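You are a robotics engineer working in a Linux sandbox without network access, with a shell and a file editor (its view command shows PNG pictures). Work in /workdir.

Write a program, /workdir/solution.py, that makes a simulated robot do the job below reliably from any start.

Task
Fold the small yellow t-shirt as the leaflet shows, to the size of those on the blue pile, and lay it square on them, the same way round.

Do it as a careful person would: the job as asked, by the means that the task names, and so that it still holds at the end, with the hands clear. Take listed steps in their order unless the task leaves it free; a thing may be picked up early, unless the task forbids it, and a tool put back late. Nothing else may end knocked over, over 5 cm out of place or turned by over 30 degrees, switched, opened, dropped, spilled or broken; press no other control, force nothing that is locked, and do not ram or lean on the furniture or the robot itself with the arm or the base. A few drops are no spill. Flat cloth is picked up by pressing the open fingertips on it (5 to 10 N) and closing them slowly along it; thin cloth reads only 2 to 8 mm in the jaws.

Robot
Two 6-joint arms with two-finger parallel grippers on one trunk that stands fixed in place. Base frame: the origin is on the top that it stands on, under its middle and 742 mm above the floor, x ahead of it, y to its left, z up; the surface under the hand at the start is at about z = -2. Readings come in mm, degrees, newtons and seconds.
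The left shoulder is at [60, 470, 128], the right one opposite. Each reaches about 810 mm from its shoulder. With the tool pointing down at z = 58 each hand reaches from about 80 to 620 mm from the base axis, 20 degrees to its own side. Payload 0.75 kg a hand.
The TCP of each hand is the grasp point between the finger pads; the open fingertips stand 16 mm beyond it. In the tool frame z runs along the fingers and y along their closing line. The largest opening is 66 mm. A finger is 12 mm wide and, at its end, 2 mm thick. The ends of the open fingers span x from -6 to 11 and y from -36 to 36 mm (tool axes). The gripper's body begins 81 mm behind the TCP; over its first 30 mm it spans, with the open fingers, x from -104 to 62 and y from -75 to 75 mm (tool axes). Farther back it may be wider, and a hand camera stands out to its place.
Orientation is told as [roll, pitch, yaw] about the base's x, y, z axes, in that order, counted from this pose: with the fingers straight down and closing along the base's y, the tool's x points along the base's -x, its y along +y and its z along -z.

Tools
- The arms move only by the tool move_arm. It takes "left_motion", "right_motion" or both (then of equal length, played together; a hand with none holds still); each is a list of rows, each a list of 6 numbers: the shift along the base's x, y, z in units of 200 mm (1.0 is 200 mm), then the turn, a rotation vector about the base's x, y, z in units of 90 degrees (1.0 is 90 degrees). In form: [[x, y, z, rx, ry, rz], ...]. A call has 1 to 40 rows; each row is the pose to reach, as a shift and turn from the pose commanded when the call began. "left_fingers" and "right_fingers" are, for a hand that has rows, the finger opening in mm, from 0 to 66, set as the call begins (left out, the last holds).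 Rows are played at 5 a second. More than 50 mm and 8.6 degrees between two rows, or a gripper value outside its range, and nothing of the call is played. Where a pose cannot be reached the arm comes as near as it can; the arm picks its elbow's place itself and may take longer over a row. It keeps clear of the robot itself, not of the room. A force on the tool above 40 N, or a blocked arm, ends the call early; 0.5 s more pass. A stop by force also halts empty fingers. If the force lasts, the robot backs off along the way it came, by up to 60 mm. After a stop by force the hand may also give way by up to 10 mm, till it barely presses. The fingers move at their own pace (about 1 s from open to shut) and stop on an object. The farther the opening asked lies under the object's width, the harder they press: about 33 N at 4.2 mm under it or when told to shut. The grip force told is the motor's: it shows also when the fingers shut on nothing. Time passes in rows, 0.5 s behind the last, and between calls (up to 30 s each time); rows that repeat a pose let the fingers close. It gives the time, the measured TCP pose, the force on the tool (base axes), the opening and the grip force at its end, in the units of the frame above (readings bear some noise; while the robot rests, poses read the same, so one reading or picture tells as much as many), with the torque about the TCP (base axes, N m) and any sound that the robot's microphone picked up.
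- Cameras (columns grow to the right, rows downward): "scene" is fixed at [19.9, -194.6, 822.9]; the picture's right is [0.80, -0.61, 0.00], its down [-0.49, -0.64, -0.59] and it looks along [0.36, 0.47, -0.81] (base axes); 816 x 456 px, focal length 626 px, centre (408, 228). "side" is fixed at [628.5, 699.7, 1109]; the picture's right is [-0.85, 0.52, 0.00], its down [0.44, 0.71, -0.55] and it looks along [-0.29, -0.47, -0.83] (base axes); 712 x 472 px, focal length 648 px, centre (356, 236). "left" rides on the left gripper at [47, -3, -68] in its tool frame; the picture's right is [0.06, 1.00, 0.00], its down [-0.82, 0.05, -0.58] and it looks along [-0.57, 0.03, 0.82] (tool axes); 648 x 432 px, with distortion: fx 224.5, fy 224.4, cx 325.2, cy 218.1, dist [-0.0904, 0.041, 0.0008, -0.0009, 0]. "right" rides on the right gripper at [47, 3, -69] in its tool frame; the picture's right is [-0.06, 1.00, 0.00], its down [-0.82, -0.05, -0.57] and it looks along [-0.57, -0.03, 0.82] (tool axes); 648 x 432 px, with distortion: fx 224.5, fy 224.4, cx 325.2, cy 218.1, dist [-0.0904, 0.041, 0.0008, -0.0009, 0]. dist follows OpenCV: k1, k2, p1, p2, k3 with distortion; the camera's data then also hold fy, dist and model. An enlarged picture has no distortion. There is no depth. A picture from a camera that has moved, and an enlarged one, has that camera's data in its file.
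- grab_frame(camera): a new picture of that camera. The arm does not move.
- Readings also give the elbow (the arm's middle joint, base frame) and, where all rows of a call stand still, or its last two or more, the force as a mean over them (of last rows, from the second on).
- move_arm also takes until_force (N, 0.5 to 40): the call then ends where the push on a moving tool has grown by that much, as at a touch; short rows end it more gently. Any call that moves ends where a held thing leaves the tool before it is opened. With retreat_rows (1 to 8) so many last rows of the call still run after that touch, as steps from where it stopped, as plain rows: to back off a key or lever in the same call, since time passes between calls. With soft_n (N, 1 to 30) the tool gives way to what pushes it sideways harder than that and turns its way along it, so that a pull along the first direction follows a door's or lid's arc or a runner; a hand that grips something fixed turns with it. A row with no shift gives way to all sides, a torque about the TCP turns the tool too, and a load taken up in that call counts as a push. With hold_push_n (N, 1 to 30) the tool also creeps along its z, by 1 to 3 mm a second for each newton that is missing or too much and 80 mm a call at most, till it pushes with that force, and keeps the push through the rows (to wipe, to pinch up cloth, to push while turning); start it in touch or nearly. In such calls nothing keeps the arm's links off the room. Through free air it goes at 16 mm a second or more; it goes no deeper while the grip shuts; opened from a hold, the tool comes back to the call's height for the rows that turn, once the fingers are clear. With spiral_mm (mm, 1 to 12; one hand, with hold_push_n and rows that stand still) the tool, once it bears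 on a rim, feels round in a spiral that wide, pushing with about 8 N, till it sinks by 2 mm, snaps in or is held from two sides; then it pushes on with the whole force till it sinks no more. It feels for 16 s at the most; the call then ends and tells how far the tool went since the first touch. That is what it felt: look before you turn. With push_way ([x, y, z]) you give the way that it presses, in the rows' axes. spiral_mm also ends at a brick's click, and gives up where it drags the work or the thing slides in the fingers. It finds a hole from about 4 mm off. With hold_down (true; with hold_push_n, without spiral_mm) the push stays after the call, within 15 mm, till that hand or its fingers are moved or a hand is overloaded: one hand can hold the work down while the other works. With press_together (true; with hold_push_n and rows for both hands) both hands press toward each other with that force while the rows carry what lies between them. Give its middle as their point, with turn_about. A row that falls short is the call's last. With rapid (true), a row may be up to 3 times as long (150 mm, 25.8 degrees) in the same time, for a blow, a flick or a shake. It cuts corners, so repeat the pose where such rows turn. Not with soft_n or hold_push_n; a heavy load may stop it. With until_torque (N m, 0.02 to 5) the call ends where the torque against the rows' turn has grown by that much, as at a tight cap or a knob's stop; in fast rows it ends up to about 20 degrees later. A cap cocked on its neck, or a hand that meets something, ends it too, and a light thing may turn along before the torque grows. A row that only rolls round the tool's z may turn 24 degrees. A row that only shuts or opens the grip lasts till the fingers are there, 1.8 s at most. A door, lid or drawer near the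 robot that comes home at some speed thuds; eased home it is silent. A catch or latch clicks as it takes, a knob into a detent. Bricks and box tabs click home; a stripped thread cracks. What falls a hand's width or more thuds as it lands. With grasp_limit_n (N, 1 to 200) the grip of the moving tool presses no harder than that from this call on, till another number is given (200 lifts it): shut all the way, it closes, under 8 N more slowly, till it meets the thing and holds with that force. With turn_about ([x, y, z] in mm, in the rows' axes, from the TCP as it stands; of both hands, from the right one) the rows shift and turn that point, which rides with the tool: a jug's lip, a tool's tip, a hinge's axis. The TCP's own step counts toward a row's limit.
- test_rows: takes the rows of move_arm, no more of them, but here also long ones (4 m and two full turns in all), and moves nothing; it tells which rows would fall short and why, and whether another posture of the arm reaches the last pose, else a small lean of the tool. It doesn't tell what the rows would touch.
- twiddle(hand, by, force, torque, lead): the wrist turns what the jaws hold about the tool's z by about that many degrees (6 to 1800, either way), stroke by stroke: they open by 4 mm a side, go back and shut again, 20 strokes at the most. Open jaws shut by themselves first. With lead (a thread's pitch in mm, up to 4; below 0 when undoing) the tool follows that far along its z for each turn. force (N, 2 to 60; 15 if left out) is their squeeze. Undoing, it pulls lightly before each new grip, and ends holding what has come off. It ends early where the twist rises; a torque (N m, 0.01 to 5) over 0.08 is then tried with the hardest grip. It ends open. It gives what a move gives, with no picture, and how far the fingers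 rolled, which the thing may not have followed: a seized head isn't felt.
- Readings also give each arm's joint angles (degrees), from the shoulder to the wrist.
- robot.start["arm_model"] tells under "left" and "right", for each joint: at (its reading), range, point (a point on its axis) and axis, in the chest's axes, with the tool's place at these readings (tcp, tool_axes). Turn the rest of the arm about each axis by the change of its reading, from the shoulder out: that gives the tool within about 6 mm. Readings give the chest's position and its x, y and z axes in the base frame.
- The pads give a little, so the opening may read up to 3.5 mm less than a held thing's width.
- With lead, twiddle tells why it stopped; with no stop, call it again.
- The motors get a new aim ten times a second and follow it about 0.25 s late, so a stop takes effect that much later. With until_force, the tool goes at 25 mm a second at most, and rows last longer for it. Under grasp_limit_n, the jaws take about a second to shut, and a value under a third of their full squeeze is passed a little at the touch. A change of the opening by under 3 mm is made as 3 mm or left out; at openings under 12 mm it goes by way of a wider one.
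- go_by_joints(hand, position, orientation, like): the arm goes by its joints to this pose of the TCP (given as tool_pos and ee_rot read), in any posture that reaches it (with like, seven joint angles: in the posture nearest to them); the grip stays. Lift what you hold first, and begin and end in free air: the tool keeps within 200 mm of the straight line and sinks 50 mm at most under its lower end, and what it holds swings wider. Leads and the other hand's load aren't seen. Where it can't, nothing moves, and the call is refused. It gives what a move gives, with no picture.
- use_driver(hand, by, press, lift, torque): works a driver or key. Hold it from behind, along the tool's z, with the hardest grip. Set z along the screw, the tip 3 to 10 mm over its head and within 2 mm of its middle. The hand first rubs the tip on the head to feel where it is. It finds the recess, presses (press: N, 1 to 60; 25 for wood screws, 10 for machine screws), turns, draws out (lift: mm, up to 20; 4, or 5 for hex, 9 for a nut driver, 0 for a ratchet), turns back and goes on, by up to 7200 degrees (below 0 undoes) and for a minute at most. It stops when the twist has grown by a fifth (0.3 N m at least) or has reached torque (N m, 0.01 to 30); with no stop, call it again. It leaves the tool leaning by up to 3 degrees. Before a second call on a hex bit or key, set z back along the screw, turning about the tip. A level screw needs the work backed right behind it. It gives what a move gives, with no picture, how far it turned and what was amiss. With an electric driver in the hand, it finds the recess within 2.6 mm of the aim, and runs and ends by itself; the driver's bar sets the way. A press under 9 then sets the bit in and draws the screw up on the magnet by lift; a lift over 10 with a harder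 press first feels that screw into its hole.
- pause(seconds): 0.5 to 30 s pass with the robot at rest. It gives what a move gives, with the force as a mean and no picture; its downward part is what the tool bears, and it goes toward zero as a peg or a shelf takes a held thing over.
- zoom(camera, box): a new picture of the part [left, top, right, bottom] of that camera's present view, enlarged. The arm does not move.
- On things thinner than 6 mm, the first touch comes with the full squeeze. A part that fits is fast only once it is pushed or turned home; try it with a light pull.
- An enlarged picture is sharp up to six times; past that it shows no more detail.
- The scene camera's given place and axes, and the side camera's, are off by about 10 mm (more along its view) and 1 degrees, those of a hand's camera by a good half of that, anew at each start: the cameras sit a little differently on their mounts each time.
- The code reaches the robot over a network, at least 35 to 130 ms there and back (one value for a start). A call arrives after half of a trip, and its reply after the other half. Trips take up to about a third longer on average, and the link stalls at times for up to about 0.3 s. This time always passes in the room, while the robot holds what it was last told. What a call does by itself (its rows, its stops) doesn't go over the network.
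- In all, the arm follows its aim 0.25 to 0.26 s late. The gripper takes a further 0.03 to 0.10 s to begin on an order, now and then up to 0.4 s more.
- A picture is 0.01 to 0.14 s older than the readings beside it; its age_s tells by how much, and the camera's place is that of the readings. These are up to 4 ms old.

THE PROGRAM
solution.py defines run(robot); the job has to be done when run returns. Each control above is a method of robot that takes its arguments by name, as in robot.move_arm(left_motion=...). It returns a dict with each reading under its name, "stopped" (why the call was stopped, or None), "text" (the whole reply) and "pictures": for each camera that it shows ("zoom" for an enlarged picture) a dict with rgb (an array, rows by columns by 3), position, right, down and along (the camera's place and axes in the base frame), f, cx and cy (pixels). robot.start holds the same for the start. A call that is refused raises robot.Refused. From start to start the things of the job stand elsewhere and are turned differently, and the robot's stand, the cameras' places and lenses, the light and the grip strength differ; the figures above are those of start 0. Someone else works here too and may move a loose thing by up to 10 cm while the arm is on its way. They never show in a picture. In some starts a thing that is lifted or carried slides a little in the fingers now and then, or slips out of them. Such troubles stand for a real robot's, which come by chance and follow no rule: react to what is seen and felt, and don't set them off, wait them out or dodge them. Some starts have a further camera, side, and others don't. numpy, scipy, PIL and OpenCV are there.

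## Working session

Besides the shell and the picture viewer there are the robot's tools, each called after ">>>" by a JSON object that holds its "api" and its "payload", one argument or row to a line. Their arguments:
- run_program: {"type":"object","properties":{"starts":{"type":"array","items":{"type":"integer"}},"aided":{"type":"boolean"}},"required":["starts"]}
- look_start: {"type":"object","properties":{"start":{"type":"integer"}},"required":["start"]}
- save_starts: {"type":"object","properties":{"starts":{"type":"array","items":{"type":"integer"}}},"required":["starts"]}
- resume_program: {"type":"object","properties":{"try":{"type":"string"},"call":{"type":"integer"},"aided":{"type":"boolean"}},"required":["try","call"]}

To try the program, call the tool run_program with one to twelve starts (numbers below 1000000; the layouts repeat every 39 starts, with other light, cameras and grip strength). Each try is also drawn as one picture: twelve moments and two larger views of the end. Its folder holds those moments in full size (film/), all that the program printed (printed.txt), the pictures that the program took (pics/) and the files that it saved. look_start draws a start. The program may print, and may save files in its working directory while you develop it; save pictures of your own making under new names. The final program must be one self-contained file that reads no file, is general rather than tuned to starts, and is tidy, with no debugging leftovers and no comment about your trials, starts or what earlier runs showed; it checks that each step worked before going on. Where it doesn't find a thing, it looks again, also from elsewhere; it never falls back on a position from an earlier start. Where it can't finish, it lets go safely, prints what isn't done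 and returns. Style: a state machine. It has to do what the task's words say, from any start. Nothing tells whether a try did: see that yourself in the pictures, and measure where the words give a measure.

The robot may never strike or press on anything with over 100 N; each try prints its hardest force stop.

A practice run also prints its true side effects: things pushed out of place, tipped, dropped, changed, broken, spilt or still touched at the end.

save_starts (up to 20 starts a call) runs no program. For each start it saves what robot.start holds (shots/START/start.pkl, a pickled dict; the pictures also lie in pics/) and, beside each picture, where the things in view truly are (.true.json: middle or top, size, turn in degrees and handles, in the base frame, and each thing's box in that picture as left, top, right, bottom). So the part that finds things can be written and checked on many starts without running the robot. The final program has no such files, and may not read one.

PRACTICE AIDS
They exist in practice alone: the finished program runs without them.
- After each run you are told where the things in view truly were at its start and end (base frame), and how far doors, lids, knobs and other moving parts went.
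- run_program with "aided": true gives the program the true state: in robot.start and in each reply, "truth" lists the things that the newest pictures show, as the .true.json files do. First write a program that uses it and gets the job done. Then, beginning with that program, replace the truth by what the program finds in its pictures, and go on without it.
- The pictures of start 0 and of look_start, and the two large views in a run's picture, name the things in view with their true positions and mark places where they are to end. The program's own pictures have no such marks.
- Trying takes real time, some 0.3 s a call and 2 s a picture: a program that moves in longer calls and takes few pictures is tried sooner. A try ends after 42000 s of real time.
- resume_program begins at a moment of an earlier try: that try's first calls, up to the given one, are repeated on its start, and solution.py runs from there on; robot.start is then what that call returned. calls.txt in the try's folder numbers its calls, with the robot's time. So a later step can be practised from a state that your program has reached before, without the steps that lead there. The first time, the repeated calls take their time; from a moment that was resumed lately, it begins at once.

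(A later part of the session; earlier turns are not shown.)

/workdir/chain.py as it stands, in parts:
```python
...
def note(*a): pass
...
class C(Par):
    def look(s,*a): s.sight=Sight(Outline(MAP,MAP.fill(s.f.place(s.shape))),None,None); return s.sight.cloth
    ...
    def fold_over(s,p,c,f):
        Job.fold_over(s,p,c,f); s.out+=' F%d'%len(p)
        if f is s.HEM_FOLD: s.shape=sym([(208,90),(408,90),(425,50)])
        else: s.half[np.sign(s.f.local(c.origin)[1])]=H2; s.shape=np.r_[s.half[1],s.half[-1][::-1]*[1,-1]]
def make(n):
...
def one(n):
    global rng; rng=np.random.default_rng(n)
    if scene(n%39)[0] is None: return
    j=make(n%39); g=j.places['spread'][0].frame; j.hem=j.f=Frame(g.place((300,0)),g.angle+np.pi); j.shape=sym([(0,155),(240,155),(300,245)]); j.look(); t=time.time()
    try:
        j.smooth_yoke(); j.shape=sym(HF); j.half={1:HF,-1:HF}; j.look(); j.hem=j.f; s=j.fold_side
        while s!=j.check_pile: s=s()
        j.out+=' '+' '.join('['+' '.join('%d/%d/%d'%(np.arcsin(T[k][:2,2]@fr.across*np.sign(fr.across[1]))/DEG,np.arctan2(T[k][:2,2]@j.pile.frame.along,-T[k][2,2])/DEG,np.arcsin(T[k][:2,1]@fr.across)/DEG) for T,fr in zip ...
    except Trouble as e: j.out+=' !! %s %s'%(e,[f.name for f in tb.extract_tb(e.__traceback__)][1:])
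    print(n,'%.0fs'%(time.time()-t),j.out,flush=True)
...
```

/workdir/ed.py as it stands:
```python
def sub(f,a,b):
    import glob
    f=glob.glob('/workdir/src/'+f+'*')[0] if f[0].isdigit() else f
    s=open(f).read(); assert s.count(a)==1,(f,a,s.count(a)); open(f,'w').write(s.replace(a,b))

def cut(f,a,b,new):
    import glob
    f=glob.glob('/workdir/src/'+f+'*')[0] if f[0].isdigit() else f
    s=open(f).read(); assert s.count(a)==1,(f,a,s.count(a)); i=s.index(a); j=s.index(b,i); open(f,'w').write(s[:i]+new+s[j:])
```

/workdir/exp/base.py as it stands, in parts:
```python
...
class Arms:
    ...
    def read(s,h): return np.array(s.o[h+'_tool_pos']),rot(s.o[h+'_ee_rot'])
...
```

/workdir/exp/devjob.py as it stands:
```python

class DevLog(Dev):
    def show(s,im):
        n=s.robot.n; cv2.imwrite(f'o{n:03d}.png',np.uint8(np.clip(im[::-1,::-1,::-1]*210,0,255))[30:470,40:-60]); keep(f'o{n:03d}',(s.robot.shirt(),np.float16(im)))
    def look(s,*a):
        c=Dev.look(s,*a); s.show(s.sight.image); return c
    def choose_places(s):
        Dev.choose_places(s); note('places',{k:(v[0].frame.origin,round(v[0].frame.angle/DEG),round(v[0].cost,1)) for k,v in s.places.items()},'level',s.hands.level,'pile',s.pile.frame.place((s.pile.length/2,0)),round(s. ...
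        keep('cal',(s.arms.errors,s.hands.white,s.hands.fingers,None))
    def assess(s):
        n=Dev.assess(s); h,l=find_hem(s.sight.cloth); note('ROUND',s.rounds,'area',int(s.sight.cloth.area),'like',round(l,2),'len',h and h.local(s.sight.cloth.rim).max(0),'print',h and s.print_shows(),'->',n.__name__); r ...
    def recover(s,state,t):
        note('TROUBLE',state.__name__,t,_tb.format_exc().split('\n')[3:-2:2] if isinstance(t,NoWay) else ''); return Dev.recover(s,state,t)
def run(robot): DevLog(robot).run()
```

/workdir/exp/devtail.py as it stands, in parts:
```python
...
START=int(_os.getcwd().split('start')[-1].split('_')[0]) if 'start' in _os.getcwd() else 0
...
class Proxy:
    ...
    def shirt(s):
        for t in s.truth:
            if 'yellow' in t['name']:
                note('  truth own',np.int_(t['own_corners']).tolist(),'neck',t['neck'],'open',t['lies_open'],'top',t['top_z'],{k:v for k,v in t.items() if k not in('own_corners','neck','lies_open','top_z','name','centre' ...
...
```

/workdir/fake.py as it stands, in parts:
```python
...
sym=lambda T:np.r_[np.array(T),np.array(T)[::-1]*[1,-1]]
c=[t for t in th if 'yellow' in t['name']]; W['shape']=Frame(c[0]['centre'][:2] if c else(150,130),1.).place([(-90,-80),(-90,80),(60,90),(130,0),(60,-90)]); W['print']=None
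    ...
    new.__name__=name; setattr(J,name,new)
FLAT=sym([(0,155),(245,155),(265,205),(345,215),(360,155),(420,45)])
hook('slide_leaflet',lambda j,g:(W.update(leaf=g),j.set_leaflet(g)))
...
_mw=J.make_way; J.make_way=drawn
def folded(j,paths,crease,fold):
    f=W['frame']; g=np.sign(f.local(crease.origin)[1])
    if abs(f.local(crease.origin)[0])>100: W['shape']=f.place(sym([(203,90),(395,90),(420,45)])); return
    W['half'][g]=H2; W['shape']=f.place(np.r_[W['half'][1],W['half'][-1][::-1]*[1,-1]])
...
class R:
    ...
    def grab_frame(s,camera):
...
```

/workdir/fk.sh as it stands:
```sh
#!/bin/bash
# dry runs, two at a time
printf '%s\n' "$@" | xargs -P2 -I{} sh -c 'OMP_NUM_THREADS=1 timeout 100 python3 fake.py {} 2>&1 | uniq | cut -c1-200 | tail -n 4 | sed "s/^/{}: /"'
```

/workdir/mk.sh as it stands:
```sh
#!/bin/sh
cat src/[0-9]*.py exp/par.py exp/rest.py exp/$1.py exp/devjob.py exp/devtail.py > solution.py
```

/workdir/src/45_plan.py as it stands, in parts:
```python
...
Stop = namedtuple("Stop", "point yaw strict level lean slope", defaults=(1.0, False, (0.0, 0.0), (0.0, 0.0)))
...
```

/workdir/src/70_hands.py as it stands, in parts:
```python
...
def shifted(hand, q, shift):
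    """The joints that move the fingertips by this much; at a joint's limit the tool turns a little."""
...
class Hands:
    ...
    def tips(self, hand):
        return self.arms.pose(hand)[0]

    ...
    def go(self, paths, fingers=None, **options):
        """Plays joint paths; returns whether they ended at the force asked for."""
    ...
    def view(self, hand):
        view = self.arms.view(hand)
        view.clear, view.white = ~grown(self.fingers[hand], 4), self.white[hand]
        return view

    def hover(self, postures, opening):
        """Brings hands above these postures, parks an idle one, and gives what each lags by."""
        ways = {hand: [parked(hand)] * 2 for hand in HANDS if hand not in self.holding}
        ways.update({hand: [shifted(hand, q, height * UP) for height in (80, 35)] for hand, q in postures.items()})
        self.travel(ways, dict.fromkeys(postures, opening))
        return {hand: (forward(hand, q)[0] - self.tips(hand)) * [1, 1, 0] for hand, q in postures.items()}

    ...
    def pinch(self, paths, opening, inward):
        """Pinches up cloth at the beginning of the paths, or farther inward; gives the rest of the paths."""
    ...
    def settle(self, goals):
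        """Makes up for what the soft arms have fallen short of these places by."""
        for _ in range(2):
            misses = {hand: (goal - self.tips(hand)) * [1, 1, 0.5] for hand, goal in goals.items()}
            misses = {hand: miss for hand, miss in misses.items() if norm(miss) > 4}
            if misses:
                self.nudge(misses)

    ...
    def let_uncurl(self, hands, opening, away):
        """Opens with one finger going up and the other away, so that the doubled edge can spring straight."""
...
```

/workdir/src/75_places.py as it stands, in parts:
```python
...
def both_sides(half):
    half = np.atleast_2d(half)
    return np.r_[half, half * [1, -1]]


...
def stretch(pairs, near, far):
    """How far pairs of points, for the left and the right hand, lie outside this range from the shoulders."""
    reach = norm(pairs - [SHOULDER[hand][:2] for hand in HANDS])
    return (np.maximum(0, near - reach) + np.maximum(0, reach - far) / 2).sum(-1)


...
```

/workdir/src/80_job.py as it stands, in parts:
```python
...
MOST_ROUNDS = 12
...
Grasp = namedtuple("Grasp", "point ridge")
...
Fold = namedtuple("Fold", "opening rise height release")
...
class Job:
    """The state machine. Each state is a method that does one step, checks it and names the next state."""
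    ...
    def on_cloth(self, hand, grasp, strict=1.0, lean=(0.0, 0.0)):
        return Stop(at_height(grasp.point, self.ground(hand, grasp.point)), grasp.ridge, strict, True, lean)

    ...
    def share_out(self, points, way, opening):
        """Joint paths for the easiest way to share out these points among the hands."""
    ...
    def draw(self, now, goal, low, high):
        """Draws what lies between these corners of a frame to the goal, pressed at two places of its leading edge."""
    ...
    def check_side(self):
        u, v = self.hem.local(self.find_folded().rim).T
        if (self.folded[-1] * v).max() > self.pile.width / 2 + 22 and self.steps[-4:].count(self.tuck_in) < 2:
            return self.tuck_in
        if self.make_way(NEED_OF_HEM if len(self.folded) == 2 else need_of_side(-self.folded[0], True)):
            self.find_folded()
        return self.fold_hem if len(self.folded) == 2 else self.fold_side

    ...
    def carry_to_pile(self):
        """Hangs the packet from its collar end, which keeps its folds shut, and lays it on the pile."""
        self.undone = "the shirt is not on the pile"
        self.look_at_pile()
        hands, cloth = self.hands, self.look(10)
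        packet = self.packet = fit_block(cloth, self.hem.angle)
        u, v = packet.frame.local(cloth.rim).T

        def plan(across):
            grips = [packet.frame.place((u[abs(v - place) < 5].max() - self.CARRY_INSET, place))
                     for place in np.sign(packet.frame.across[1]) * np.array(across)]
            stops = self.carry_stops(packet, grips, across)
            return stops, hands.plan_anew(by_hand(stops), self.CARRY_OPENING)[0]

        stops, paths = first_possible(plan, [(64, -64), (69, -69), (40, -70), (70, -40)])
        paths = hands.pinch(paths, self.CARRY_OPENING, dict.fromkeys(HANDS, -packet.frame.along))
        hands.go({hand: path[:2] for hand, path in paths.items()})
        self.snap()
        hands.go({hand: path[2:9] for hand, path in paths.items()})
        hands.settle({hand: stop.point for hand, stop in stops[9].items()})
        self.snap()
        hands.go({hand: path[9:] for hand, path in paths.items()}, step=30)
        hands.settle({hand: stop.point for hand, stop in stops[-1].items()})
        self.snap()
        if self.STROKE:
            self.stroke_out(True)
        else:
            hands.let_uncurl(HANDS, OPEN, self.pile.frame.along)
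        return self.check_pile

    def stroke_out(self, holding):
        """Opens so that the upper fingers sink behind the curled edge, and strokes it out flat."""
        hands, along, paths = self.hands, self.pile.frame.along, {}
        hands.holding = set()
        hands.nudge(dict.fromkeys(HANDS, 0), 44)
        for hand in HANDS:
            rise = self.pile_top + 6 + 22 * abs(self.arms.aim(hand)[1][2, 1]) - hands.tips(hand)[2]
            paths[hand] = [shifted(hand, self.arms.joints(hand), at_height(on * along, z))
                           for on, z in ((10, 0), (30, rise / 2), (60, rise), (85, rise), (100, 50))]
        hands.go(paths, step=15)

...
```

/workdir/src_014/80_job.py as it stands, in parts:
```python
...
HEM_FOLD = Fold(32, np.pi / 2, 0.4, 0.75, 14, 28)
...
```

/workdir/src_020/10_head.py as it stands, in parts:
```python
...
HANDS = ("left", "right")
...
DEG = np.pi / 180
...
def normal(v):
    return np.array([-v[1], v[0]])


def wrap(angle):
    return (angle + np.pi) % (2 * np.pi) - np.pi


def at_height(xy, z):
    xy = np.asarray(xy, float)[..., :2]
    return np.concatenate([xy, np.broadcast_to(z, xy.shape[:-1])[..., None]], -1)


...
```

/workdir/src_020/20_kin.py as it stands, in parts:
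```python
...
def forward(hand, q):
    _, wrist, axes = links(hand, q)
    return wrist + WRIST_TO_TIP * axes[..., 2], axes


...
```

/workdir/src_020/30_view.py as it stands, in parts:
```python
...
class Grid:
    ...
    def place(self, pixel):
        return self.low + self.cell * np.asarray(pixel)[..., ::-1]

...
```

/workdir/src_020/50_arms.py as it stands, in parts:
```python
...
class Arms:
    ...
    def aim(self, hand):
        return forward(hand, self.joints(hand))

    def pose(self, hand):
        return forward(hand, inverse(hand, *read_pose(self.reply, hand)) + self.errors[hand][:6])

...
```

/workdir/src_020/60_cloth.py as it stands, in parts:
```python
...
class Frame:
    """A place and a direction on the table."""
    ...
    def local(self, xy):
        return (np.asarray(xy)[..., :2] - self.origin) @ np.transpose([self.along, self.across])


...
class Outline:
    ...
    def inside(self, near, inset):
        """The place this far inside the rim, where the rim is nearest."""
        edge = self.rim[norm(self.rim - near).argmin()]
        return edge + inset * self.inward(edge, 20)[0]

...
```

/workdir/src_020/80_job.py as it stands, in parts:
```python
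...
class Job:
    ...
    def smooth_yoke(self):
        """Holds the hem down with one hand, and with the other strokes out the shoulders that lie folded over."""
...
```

```bash
cd /workdir && python3 - <<'E'
from ed import sub,cut
sub('80',"""        u, v = self.hem.local(self.find_folded().rim).T
""","""        cloth = self.find_folded()
        u, v = self.hem.local(cloth.rim).T
""")
sub('80',"self.stroke_out(True)","self.stroke_out()")
sub('80',"def stroke_out(self, holding)","def stroke_out(self)")
s=open('fake.py').read()
s=s.replace("""def folded(j,paths,crease,fold):
    f=W['frame']; g=np.sign(f.local(crease.origin)[1])
    if abs(f.local(crease.origin)[0])>100:""","""def folded(j,paths,way,fold):
    f=W['frame']; g=-np.sign(way@f.across)
    if abs(way@f.along)>.7:""")
s=s.replace("FLAT=sym([(0,155),(245,155),(265,205),(345,215),(360,155),(420,45)])","FLAT=sym([(0,155),(245,155),(255,205),(335,225),(372,155),(423,45)])")
open('fake.py','w').write(s)
s=open('chain.py').read()
s=s.replace("s.half[np.sign(s.f.local(c.origin)[1])]","s.half[-np.sign(c@s.f.across)]")
s=s.replace("g=j.places['spread'][0].frame; j.hem=j.f=Frame(g.place((300,0)),g.angle+np.pi); j.shape=sym([(0,155),(240,155),(300,245)]); j.look()","g=j.places['flat'][0].frame; j.hem=j.f=Frame(g.origin+rng.normal(0,6,2),g.angle+rng.normal(0,.03)); j.out='%.1f'%j.places['flat'][0].cost")
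s=s.replace("j.smooth_yoke(); ","")
open('chain.py','w').write(s)
E
cat > exp/par.py <<'E'

class Par(Job):
    SIDE_FOLD=Fold(32,.5,18,50); HEM_FOLD=Fold(32,.6,30,50); TILT=.15; CARRY_OPENING=54; CARRY_INSET=21; TOUCH=-15; SINK=5; BEYOND=8
    CUFF_END=(10,35); CORNER_END=(-4,23); CORNER_U=28; FIRST=0; HEM_SHORT=45; STROKE=False
    def snap2(s):
        note('  tools',*[(np.int_(100*s.arms.pose(h)[1][:,2]),np.int_(100*s.arms.pose(h)[1][:,1])) for h in HANDS]); [s.hands.view(h) for h in HANDS if s.HANDSNAP]
    HANDSNAP=False; HEM_INSET=11; HEM_SLANT=np.pi/4; HEM_LEAN=.4
    def snap(s):
        s.robot.grab_frame(camera='scene'); s.snap2(); s.robot.shirt()
    def blk(s,name,b,ref=None):
        note('BLOCK',name,b.frame.origin if ref is None else ref.local(b.frame.origin),round(wrap(b.frame.angle-(ref.angle if ref else 0))/DEG,1),np.array(b[1:]))
    def profile(s,name,frame,us):
        u,v=frame.local(s.sight.cloth.rim).T
        note('NOTE',name,*[np.int_([f(v[abs(u-x)<6],initial=0) for x in us]) for f in (np.max,np.min)],np.int_([u.min(),u.max()]))
    def find_folded(s):
        try: return Job.find_folded(s)
        finally: s.profile('side %s'%np.int_(s.folded),s.hem,(10,60,130,200,270,330,380))
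    def fold_hem(s):
        try: return Job.fold_hem(s)
        finally: hasattr(s,'strip') and s.blk('strip',s.strip)
    def make_way(s,*a):
        f=s.hem; r=Job.make_way(s,*a); g=s.hem
        if r: note('NOTE slide',f.origin,round(f.angle/DEG),'to',g.origin,round(g.angle/DEG))
        return r
    def carry_to_pile(s):
        try: return Job.carry_to_pile(s)
        finally: hasattr(s,'packet') and s.blk('packet',s.packet)
    def check_pile(s):
        try: n=Job.check_pile(s)
        finally: s.show(s.sight.image)
        s.blk('laid',s.packet,s.pile.frame)
        note('NOTE blue',[(np.int_(t['centre']).tolist(),round(t['yaw'])) for t in s.robot.truth if 'blue' in t['name']]); return n
E
cat > exp/e11.py <<'E'
STARTS=[1327,1330,1332,1333,1337,1338,1346,1347,1350,1326,1328,1342]
class Dev(Par):
    def __init__(s,r):
        global MOST_ROUNDS; MOST_ROUNDS=8
        Par.__init__(s,r); k=STARTS.index(START) if START in STARTS else 0
        s.FIRST=[0,2,3,0,2,0,2,3,0,2,0,0][k]
        if k%2==0: s.CARRY_OPENING,s.CARRY_INSET,s.HEM_SHORT=38,12,32
        s.STROKE=(k//2)%2==1; s.tidies=[[s.t1,s.t2],[s.t3,s.t2],[s.t2,s.t1]][(k//4)%3]
        note('NOTE first',s.FIRST,'opening',s.CARRY_OPENING,'stroke',s.STROKE,[t.__name__ for t in s.tidies])
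    def check_pile(s):
        n=Par.check_pile(s)
        return s.tidies.pop(0) if s.tidies else n
    def recover(s,state,t):
        n=Par.recover(s,state,t)
        if state.__name__ in('t1','t2','t3'): return s.check_pile
        return s.finish if state.__name__=='check_pile' else None if state.__name__=='finish' else n
    def t1(s):
        p=s.packet; note('NOTE t1'); goal=Frame(s.pile.frame.place(((s.pile.length-p.length)/2,0)),s.pile.frame.angle)
        s.draw(p.frame,goal,np.array([28,-64]),np.array([p.length-45,64])); return s.check_pile
    def t3(s):
        p=s.packet.frame; g=s.pile.frame; h=s.hands; note('NOTE t3'); ridge=g.angle+np.pi/2
        def way(hand,v):
            a=s.sight.cloth.inside(p.place((0,v)),12); b=g.place((4,v))
            return [s.on_cloth(hand,Grasp(a,ridge),3.0),Stop(at_height(a,s.pile_top+14),ridge,2.),Stop(at_height(b,s.pile_top+12),ridge,2.,False,.4*g.along)]
        paths=s.share_out([64,-64],way,36); ends={k:forward(k,q[-1])[0] for k,q in paths.items()}
        h.go(h.pinch(paths,36,dict.fromkeys(HANDS,g.along)),step=15); h.settle(ends); h.let_uncurl(HANDS,50,-g.along); return s.check_pile
    def t2(s):
        p=s.packet; f=p.frame; h=s.hands; note('NOTE t2')
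        def way(hand,v):
            return [Stop(at_height(f.place((p.length+u,v)),s.pile_top+z),f.angle,.2,True,-.3*f.along) for u,z in((-55,14),(-30,12),(0,9),(35,8),(45,50))]
        paths=s.share_out([64,-64],way,30); lag=h.hover({k:q[0] for k,q in paths.items()},30)
        sag={k:(s.arms.aim(k)[0]-h.tips(k))*[0,0,1] for k in paths}
        h.go({k:[shifted(k,q,lag[k]+sag[k]) for q in path[:3]] for k,path in paths.items()},step=15)
        h.go({k:[shifted(k,q,lag[k]+sag[k]) for q in path[3:]] for k,path in paths.items()},step=15); return s.check_pile
E
./mk.sh e11 && ./fk.sh 1327 1337 1350 1328 1326 1342; for s in 1327 1337 1350 1328 1326 1342; do grep -v "^#\|^  " /tmp/f_start$s/notes.txt | cut -c1-170 | grep -v "^places"; echo; done
```

```text
1337: 1337 11 time 248
1327: 1327 1 time 249
1328: 1328 2 time 212
1350: 1350 24 time 256
1342: t2: the hands cannot get at the shirt where it lies
1342: 1342 16 time 200
1326: 1326 0 time 221
NOTE first 0 opening 38 stroke False ['t1', 't2']
ROUND 1 area 32208 like 0.0 len None print None -> string_out
ROUND 2 area 34692 like 0.0 len None print None -> spread_by_ends
ROUND 3 area 104341 like 0.99 len [307.4 242.7] print False -> lay_by_hem
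ROUND 4 area 138235 like 0.99 len [425.1 223.2] print False -> fold_side
NOTE side [1] [86 85 84 85 84 85 84] [-152 -151 -155 -148 -229 -238 -150] [ -2 423]
NOTE slide [479.1 118.5] -179 to [495.1 -33.5] -179
NOTE side [1] [90 84 85 88 83 86 88] [-156 -155 -152 -154 -223 -240 -151] [ -2 426]
NOTE side [ 1 -1] [92 86 87 90 85 88 90] [-87 -87 -86 -89 -86 -88 -89] [  0 419]
NOTE slide [496.  -34.9] -180 to [488.  -26.9] -180
NOTE side [ 1 -1] [90 85 88 91 87 88 89] [-86 -88 -91 -88 -88 -87 -88] [ -1 420]
NOTE slide [487.7 -27.4] -180 to [511.7 -11.4] -180
BLOCK strip [486.2 -27.2] -179.8 [418.8 176.6   3.4   2.8]
BLOCK packet [307.1  -9.7] -179.0 [215.3 172.8   4.    4.9]
BLOCK laid [-1.9 -0.2] 0.1 [222.1 180.9   1.1   1.4]
NOTE blue []
NOTE t1
BLOCK laid [-1.9 -0.2] 0.1 [222.1 180.9   1.1   1.4]
NOTE blue []
NOTE t2
BLOCK laid [-1.9 -0.2] 0.1 [222.1 180.9   1.1   1.4]
NOTE blue []

NOTE first 2 opening 38 stroke False ['t3', 't2']
ROUND 1 area 32193 like 0.0 len None print None -> string_out
ROUND 2 area 34218 like 0.0 len None print None -> spread_by_ends
ROUND 3 area 104508 like 0.99 len [307.8 241.6] print False -> lay_by_hem
ROUND 4 area 139554 like 0.99 len [427.2 224.8] print False -> fold_side
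NOTE side [1] [91 88 88 87 85 91 87] [-157 -156 -157 -154 -225 -244 -156] [ -2 423]
NOTE slide [490.7  66.7] 175 to [494.1 -18.7] 185
NOTE side [1] [89 88 85 88 85 88 87] [-159 -157 -157 -155 -225 -240 -156] [ -1 425]
NOTE side [ 1 -1] [91 90 86 89 86 90 89] [-89 -89 -91 -88 -90 -87 -89] [ -1 420]
NOTE slide [494.7 -17.6] 185 to [487.5 -11.1] 180
NOTE side [ 1 -1] [89 86 90 87 88 90 86] [-93 -87 -90 -86 -88 -89 -89] [ -1 420]
NOTE slide [487.7 -11.8] 180 to [511.7 -11.8] 180
BLOCK strip [486.2 -12. ] 179.8 [418.8 177.5   4.8   3.2]
BLOCK packet [307.5 -10.3] -179.7 [216.1 172.6   4.8   3.4]
BLOCK laid [-0.6 -0.8] 0.2 [221.5 180.9   1.1   1.9]
NOTE blue []
NOTE t3
BLOCK laid [-0.6 -0.8] 0.2 [221.5 180.9   1.1   1.9]
NOTE blue []
NOTE t2
BLOCK laid [-0.6 -0.8] 0.2 [221.5 180.9   1.1   1.9]
NOTE blue []

NOTE first 0 opening 38 stroke False ['t2', 't1']
ROUND 1 area 32226 like 0.0 len None print None -> string_out
ROUND 2 area 34906 like 0.0 len None print None -> spread_by_ends
ROUND 3 area 105430 like 1.0 len [309.  243.2] print False -> lay_by_hem
ROUND 4 area 138564 like 0.99 len [425.8 222.9] print False -> fold_side
NOTE side [1] [88 88 90 87 90 86 88] [-155 -155 -153 -155 -228 -239 -152] [ -2 423]
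NOTE slide [466.9 151.9] -175 to [490.9  23.9] -175
NOTE side [1] [90 89 86 89 86 89 87] [-155 -157 -158 -152 -226 -239 -155] [ -2 423]
NOTE side [ 1 -1] [91 90 87 90 87 90 89] [-91 -89 -90 -87 -90 -91 -90] [ -2 421]
NOTE slide [491.7  23.3] -175 to [484.4  45.7] -180
NOTE side [ 1 -1] [87 86 89 86 89 86 88] [-92 -86 -88 -90 -91 -87 -88] [ -1 420]
NOTE slide [484.6  46.3] -180 to [524.6  46.3] -180
BLOCK strip [484.5  47. ] -180.0 [420.  177.    4.5   3. ]
BLOCK packet [321.4  48.9] -179.0 [217.  174.7   4.5   4.3]
BLOCK laid [-0.8 -0.1] -0.0 [221.5 179.9   0.9   0.9]
NOTE blue []
NOTE t2
BLOCK laid [-0.8 -0.1] -0.0 [221.5 179.9   0.9   0.9]
NOTE blue []
NOTE t1
BLOCK laid [-0.8 -0.1] -0.0 [221.5 179.9   0.9   0.9]
NOTE blue []

NOTE first 0 opening 38 stroke True ['t2', 't1']
ROUND 1 area 32519 like 0.0 len None print None -> string_out
ROUND 2 area 34060 like 0.0 len None print None -> spread_by_ends
ROUND 3 area 104739 like 1.0 len [309.4 241.5] print False -> lay_by_hem
ROUND 4 area 139297 like 0.99 len [427.6 225.8] print False -> fold_side
NOTE side [1] [91 86 89 86 86 88 83] [-156 -152 -152 -154 -228 -242 -151] [ -1 423]
NOTE slide [ 60.2 -75. ] -5 to [68.2 -3. ] -5
NOTE side [1] [90 89 88 86 89 86 89] [-157 -157 -156 -156 -225 -244 -152] [ -1 424]
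NOTE side [ 1 -1] [92 90 89 88 90 87 90] [-91 -88 -90 -89 -87 -90 -90] [ -1 421]
NOTE slide [68.1 -3.7] -5 to [12.1 -3.7] -5
BLOCK strip [69.1 -4.4] -5.0 [420.1 177.5   4.2   3.6]
BLOCK packet [215.3 -22.8] -4.5 [215.6 172.6   3.5   3.4]
BLOCK laid [-0.8  0.8] -0.5 [221.4 181.6   1.3   2. ]
NOTE blue []
NOTE t2
BLOCK laid [-0.8  0.8] -0.5 [221.4 181.6   1.3   2. ]
NOTE blue []
NOTE t1
BLOCK laid [-0.8  0.8] -0.5 [221.4 181.6   1.3   2. ]
NOTE blue []

NOTE first 2 opening 54 stroke False ['t2', 't1']
ROUND 1 area 32013 like 0.0 len None print None -> string_out
ROUND 2 area 34191 like 0.0 len None print None -> spread_by_ends
ROUND 3 area 104847 like 0.99 len [310.  237.1] print False -> lay_by_hem
ROUND 4 area 137952 like 1.0 len [424.5 226.3] print False -> fold_side
NOTE side [1] [91 88 85 86 87 86 87] [-153 -153 -152 -153 -230 -235 -149] [ -2 421]
NOTE slide [431.1 165.7] 181 to [460.8 145.6] 196
NOTE side [1] [87 88 87 88 88 87 88] [-155 -158 -158 -154 -226 -241 -155] [ -2 423]
NOTE side [ 1 -1] [88 89 88 89 90 89 90] [-90 -87 -92 -89 -87 -90 -92] [ -2 420]
NOTE slide [462.2 143.9] 195 to [357.9 151.8] 165
NOTE side [ 1 -1] [87 89 89 88 90 89 89] [-87 -90 -90 -90 -90 -93 -91] [ -1 418]
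NOTE slide [357.1 152. ] 165 to [509.1  80. ] 165
BLOCK strip [356.2 151.8] 164.8 [418.  177.4   4.5   4.9]
BLOCK packet [312.5 131.2] 164.9 [216.7 173.3   3.4   3.8]
BLOCK laid [-1.9 -0.3] -0.2 [222.4 181.2   1.1   1.2]
NOTE blue []
NOTE t2
BLOCK laid [-1.9 -0.3] -0.2 [222.4 181.2   1.1   1.2]
NOTE blue []
NOTE t1
BLOCK laid [-1.9 -0.3] -0.2 [222.4 181.2   1.1   1.2]
NOTE blue []

NOTE first 0 opening 54 stroke True ['t2', 't1']
ROUND 1 area 32229 like 0.0 len None print None -> string_out
ROUND 2 area 34222 like 0.0 len None print None -> spread_by_ends
ROUND 3 area 104629 like 1.0 len [308.6 244.1] print False -> lay_by_hem
ROUND 4 area 139432 like 0.99 len [427.3 221.7] print False -> fold_side
NOTE side [1] [91 86 89 86 87 88 84] [-157 -153 -153 -154 -226 -249 -154] [  0 424]
NOTE slide [ 60.2 -73.9] -5 to [68.2 -1.9] -5
NOTE side [1] [90 85 88 85 88 85 87] [-158 -157 -157 -157 -225 -240 -152] [ -2 425]
NOTE side [ 1 -1] [92 87 90 87 90 87 89] [-89 -87 -90 -89 -87 -87 -90] [ -2 420]
NOTE slide [68.6 -3.9] -5 to [12.6 -3.9] -5
BLOCK strip [69.1 -4.4] -5.0 [419.8 177.6   4.1   3.6]
BLOCK packet [215.3 -22.5] -4.7 [214.9 173.2   3.1   3.2]
BLOCK laid [-1.7  0.2] -0.3 [222.4 181.8   1.    1.1]
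NOTE blue []
NOTE t2
TROUBLE t2 the hands cannot get at the shirt where it lies ['  File "/workdir/solution.py", line 1961, in t2', '  File "/workdir/solution.py", line 1667, in share_out']
BLOCK laid [-1.7  0.2] -0.3 [222.4 181.8   1.    1.1]
NOTE blue []
NOTE t1
BLOCK laid [-1.7  0.2] -0.3 [222.4 181.8   1.    1.1]
NOTE blue []
```

```bash
cd /workdir && OMP_NUM_THREADS=1 timeout 560 python3 chain.py all 2>&1 | sort -n | cut -c1-200
```

```text
0 6s 4.3 F4 >(474 130 191) F4 >(429 138 175) F1 >(504 135 175) [-20/-17/0 -28/-34/0 -28/-17/0] [10/17/0 19/-34/0 9/-34/0]
1 6s 0.2 F4 >(480 -36 181) F4 F1 >(518 -18 181) [-27/-1/0 -43/-34/0 -35/-17/0] [9/0/0 -19/-50/0 0/-33/0]
2 5s 0.6 F4 >(56 4 -3) F4 F1 >(14 8 -3) [-10/16/0 -10/-17/0 9/0/0] [27/19/0 35/-33/0 27/-16/0]
3 6s 1.6 F4 >(467 107 195) F4 >(432 132 173) F1 >(530 133 173) [-9/-3/0 -26/-41/12 -28/-16/0] [28/25/0 27/-34/0 19/-34/0]
4 6s 1.0 F4 >(488 25 187) F4 >(451 68 165) F1 >(508 68 167) [-19/-6/0 -35/-34/0 -27/-16/0] [34/3/-15 -11/-50/9 0/-34/0]
5 6s 0.2 F4 >(489 -16 179) F4 >(448 63 165) F1 >(521 64 163) [-19/-1/0 -31/-46/9 -27/-16/0] [42/-10/14 -10/0/0 4/16/-14]
6 5s 0.3 F4 >(484 -13 182) F4 >(434 92 153) F1 >(502 21 151) [-27/-11/0 -44/-34/0 -46/-1/-14] [27/26/0 9/-34/0 9/-34/0]
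7 4s 2.2 F4 >(446 168 202) F4 >(373 200 171) !! the arms can do it in none of the ways ['fold_hem', 'fold_hem', 'fold_over', 'fold_over', 'first_possible']
8 5s 3.1 F4 >(464 134 197) F4 >(377 163 169) F1 >(520 103 169) [-9/-4/0 -26/-41/12 -28/-17/0] [28/27/0 27/-33/0 19/-33/0]
9 6s 1.1 F4 >(68 -26 -18) F4 >(60 -48 -24) F1 >(0 45 -21) [-19/14/0 0/-17/0 0/-34/0] [28/-10/0 44/-47/12 44/-16/0]
10 6s 0.2 F4 >(488 -2 183) F4 >(448 83 159) F1 >(502 47 158) [-35/-7/0 -35/-33/0 -35/-16/0] [27/22/0 -9/2/-15 -8/5/-30]
11 6s 0.1 F4 >(487 -37 181) F4 >(475 97 177) F1 >(498 121 177) [-9/-2/0 -43/-34/0 -35/-17/0] [34/-1/-14 28/-34/0 20/-34/0]
12 6s 1.0 F4 >(492 7 179) F4 >(454 62 169) F1 >(516 61 169) [-27/-4/0 -35/-34/0 -27/-17/0] [26/-3/-15 0/-50/0 0/-34/0]
13 6s 1.3 F4 >(484 120 197) F4 >(490 79 191) F1 >(510 90 190) [-27/6/0 -35/-34/0 -35/-17/0] [19/-4/0 11/-37/12 10/-33/0]
14 6s 0.2 F4 >(476 -12 184) F4 >(458 73 171) F1 >(510 86 169) [-27/3/0 -54/-16/0 -46/-1/-14] [10/15/0 -20/-50/0 0/-33/0]
15 5s 1.4 F4 >(462 147 202) F4 >(396 184 170) F1 >(519 116 170) [-9/3/0 -36/-16/0 -51/19/-15] [27/5/0 11/-37/-12 9/-33/0]
16 5s 0.6 F4 >(69 2 -3) F4 F1 >(22 0 -6) [-36/0/0 -36/-34/0 -10/16/0] [19/23/0 35/-33/0 26/7/15]
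17 6s 0.6 F4 >(64 -8 -10) F4 F1 >(11 -12 -11) [-28/22/0 19/-17/0 19/34/0] [27/10/0 35/-33/0 27/0/0]
18 6s 1.0 F4 >(480 37 187) F4 >(453 90 170) F1 >(524 85 172) [-27/-14/0 -27/-50/0 -27/-16/0] [9/2/-14 -1/-51/9 10/-34/0]
19 6s 0.2 F4 >(485 -47 178) F4 >(468 98 169) F1 >(512 95 170) [-27/-3/0 -54/-33/0 -54/-17/0] [19/19/0 19/-51/0 9/-34/0]
20 6s 0.2 F4 >(492 -12 181) F4 >(443 82 164) F1 >(512 73 164) [-9/0/0 -54/-16/0 -46/-1/-14] [28/16/0 -20/-51/0 0/-34/0]
21 6s 0.2 F4 >(496 -20 180) F4 >(439 66 165) F1 >(517 69 166) [-27/-2/0 -44/-16/0 -54/0/0] [20/18/0 19/-51/0 9/-34/0]
22 6s 0.8 F4 >(464 129 194) F4 >(373 160 164) F1 >(506 74 166) [-27/9/0 -66/-34/0 -65/17/-14] [20/9/0 -20/-33/0 -10/-33/0]
23 5s 0.2 F4 >(476 -26 176) F4 >(447 100 162) F1 >(507 62 161) [-43/0/0 -53/-33/0 -53/-16/0] [27/16/0 -20/-34/0 -10/-34/0]
25 6s 0.8 F4 >(476 23 185) F4 >(457 88 174) F1 >(523 87 174) [-27/-12/0 -27/-51/0 -27/-34/0] [26/5/-15 -9/-50/0 0/-34/0]
26 5s 1.0 F4 >(493 38 186) F4 >(450 63 168) F1 >(519 63 169) [-27/-6/0 -35/-33/0 -27/-16/0] [26/-1/-14 0/-50/0 0/-33/0]
27 6s 1.2 F4 >(459 119 201) F4 >(424 159 175) F1 >(499 141 173) [-42/-26/14 -43/-33/0 -35/-16/0] [20/21/0 27/-34/0 19/-33/0]
28 6s 0.8 F4 >(484 17 186) F4 >(442 69 161) F1 >(504 66 161) [-35/-10/0 -35/-34/0 -27/-17/0] [42/0/-15 -9/-51/0 0/-34/0]
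29 6s 0.6 F4 >(64 -13 -5) F4 F1 >(17 -13 -4) [-20/17/0 0/-17/0 0/0/-14] [27/15/0 27/-33/0 19/0/0]
30 6s 0.9 F4 >(485 4 187) F4 >(462 61 167) F1 >(515 61 168) [-43/7/0 -44/-33/0 -55/4/-14] [0/16/0 0/-51/0 0/-34/0]
31 5s 5.3 F4 >(434 252 211) F4 >(371 235 188) F1 >(503 237 190) [0/0/0 -27/-34/0 -19/-17/0] [43/-15/0 11/-37/12 10/-33/0]
32 6s 1.0 F4 >(488 1 176) F4 >(464 82 168) F1 >(507 79 168) [-19/0/0 -35/-34/0 -27/-17/0] [34/-9/-15 -9/-34/0 0/-34/0]
33 6s 0.2 F4 >(487 -32 182) F4 >(462 87 176) F1 >(512 90 174) [-19/-5/0 -35/-51/0 -27/-17/0] [26/0/-15 -9/-75/0 -9/-33/0]
34 5s 1.6 F4 >(62 -22 -20) F4 >(61 -36 -20) F1 >(-6 -2 -14) [-27/24/0 -28/-33/0 -23/-11/-14] [28/7/0 27/-34/0 19/-34/0]
35 5s 0.8 F4 >(490 17 181) F4 >(447 54 167) F1 >(513 50 164) [-27/4/0 -44/-16/0 -51/19/-15] [19/13/0 0/-50/0 0/-33/0]
36 6s 0.2 F4 >(485 -9 184) F4 >(464 99 173) F1 >(513 103 173) [-34/-13/-15 -54/-33/0 -46/-1/-14] [9/17/0 27/-51/0 19/-34/0]
37 5s 0.6 F4 >(68 0 -6) F4 F1 >(-1 -7 -5) [-28/13/0 -28/-34/0 -28/0/0] [27/20/0 53/-33/0 35/-17/0]
38 5s 1.0 F4 >(471 120 203) F4 >(401 150 173) F1 >(520 131 174) [-9/-5/0 -27/-51/0 -19/-34/0] [42/16/-15 28/-33/0 20/-33/0]
```

```bash
cd /workdir && python3 - <<'E'
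from ed import sub,cut
sub('75','''# how far ahead of the robot's mast they have to be.
Need = namedtuple("Need", "body loose pairs room ahead", defaults=(36, 20))''','''# how far ahead of the robot's mast they have to be, and pairs of points where they let go.
Need = namedtuple("Need", "body loose pairs room ahead ends", defaults=(36, 20, ()))''')
sub('75',"[both_sides((9, 64))], 42, 30)","[both_sides((9, 64))], 42, 30, [both_sides((380, 68))])")
sub('75','''                     + (np.minimum(stretch(pair, 240, 610), stretch(pair[:, ::-1], 240, 610)) / 28) ** 2)
''','''                     + (np.minimum(stretch(pair, 240, 610), stretch(pair[:, ::-1], 240, 610)) / 28) ** 2)
        for pair in (origins[:, None] + Frame((0, 0), angle).place(points) for points in need.ends):
            cost += (np.minimum(stretch(pair, 230, 620), stretch(pair[:, ::-1], 230, 620)) / 28) ** 2
''')
E
OMP_NUM_THREADS=1 timeout 560 python3 chain.py 7 0 8 15 22 38 31 2 2>&1 | sort -n | cut -c1-200; ./mk.sh e11 && ./fk.sh 1333 1347; rm -rf src_021; cp -r src src_021
```

```text
0 6s 4.3 F4 >(474 130 191) F4 >(429 138 175) F1 >(504 135 175) [-20/-17/0 -28/-34/0 -28/-17/0] [10/17/0 19/-34/0 9/-34/0]
2 5s 0.6 F4 >(56 4 -3) F4 F1 >(14 8 -3) [-10/16/0 -10/-17/0 9/0/0] [27/19/0 35/-33/0 27/-16/0]
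7 5s 2.2 F4 >(446 168 202) F4 >(406 195 181) F1 >(508 182 182) [0/0/0 -19/-51/0 -19/-34/0] [43/9/0 0/-50/0 10/-33/0]
8 6s 3.1 F4 >(464 134 197) F4 >(421 158 179) F1 >(517 161 178) [0/0/0 -27/-34/0 -19/-34/0] [38/18/-14 28/-33/0 20/-33/0]
15 6s 1.4 F4 >(462 147 202) F4 >(438 171 180) F1 >(514 175 180) [0/0/0 -36/-16/0 -51/19/-15] [27/0/0 11/-37/-12 9/-33/0]
22 6s 0.8 F4 >(464 129 194) F4 >(452 148 179) F1 >(505 149 181) [-9/5/0 -43/-16/0 -65/17/14] [35/-21/0 -21/-48/9 -9/-33/0]
31 6s 5.3 F4 >(434 252 211) F4 >(371 235 188) F1 >(503 237 190) [0/0/0 -27/-34/0 -19/-17/0] [43/-15/0 11/-37/12 10/-33/0]
38 5s 1.0 F4 >(471 120 203) F4 >(410 143 178) F1 >(514 149 179) [-9/-4/0 -27/-50/0 -19/-34/0] [35/18/0 28/-33/0 20/-33/0]
1347: t2: the hands cannot get at the shirt where it lies
1347: 1347 21 time 247
1333: 1333 7 time 253
```

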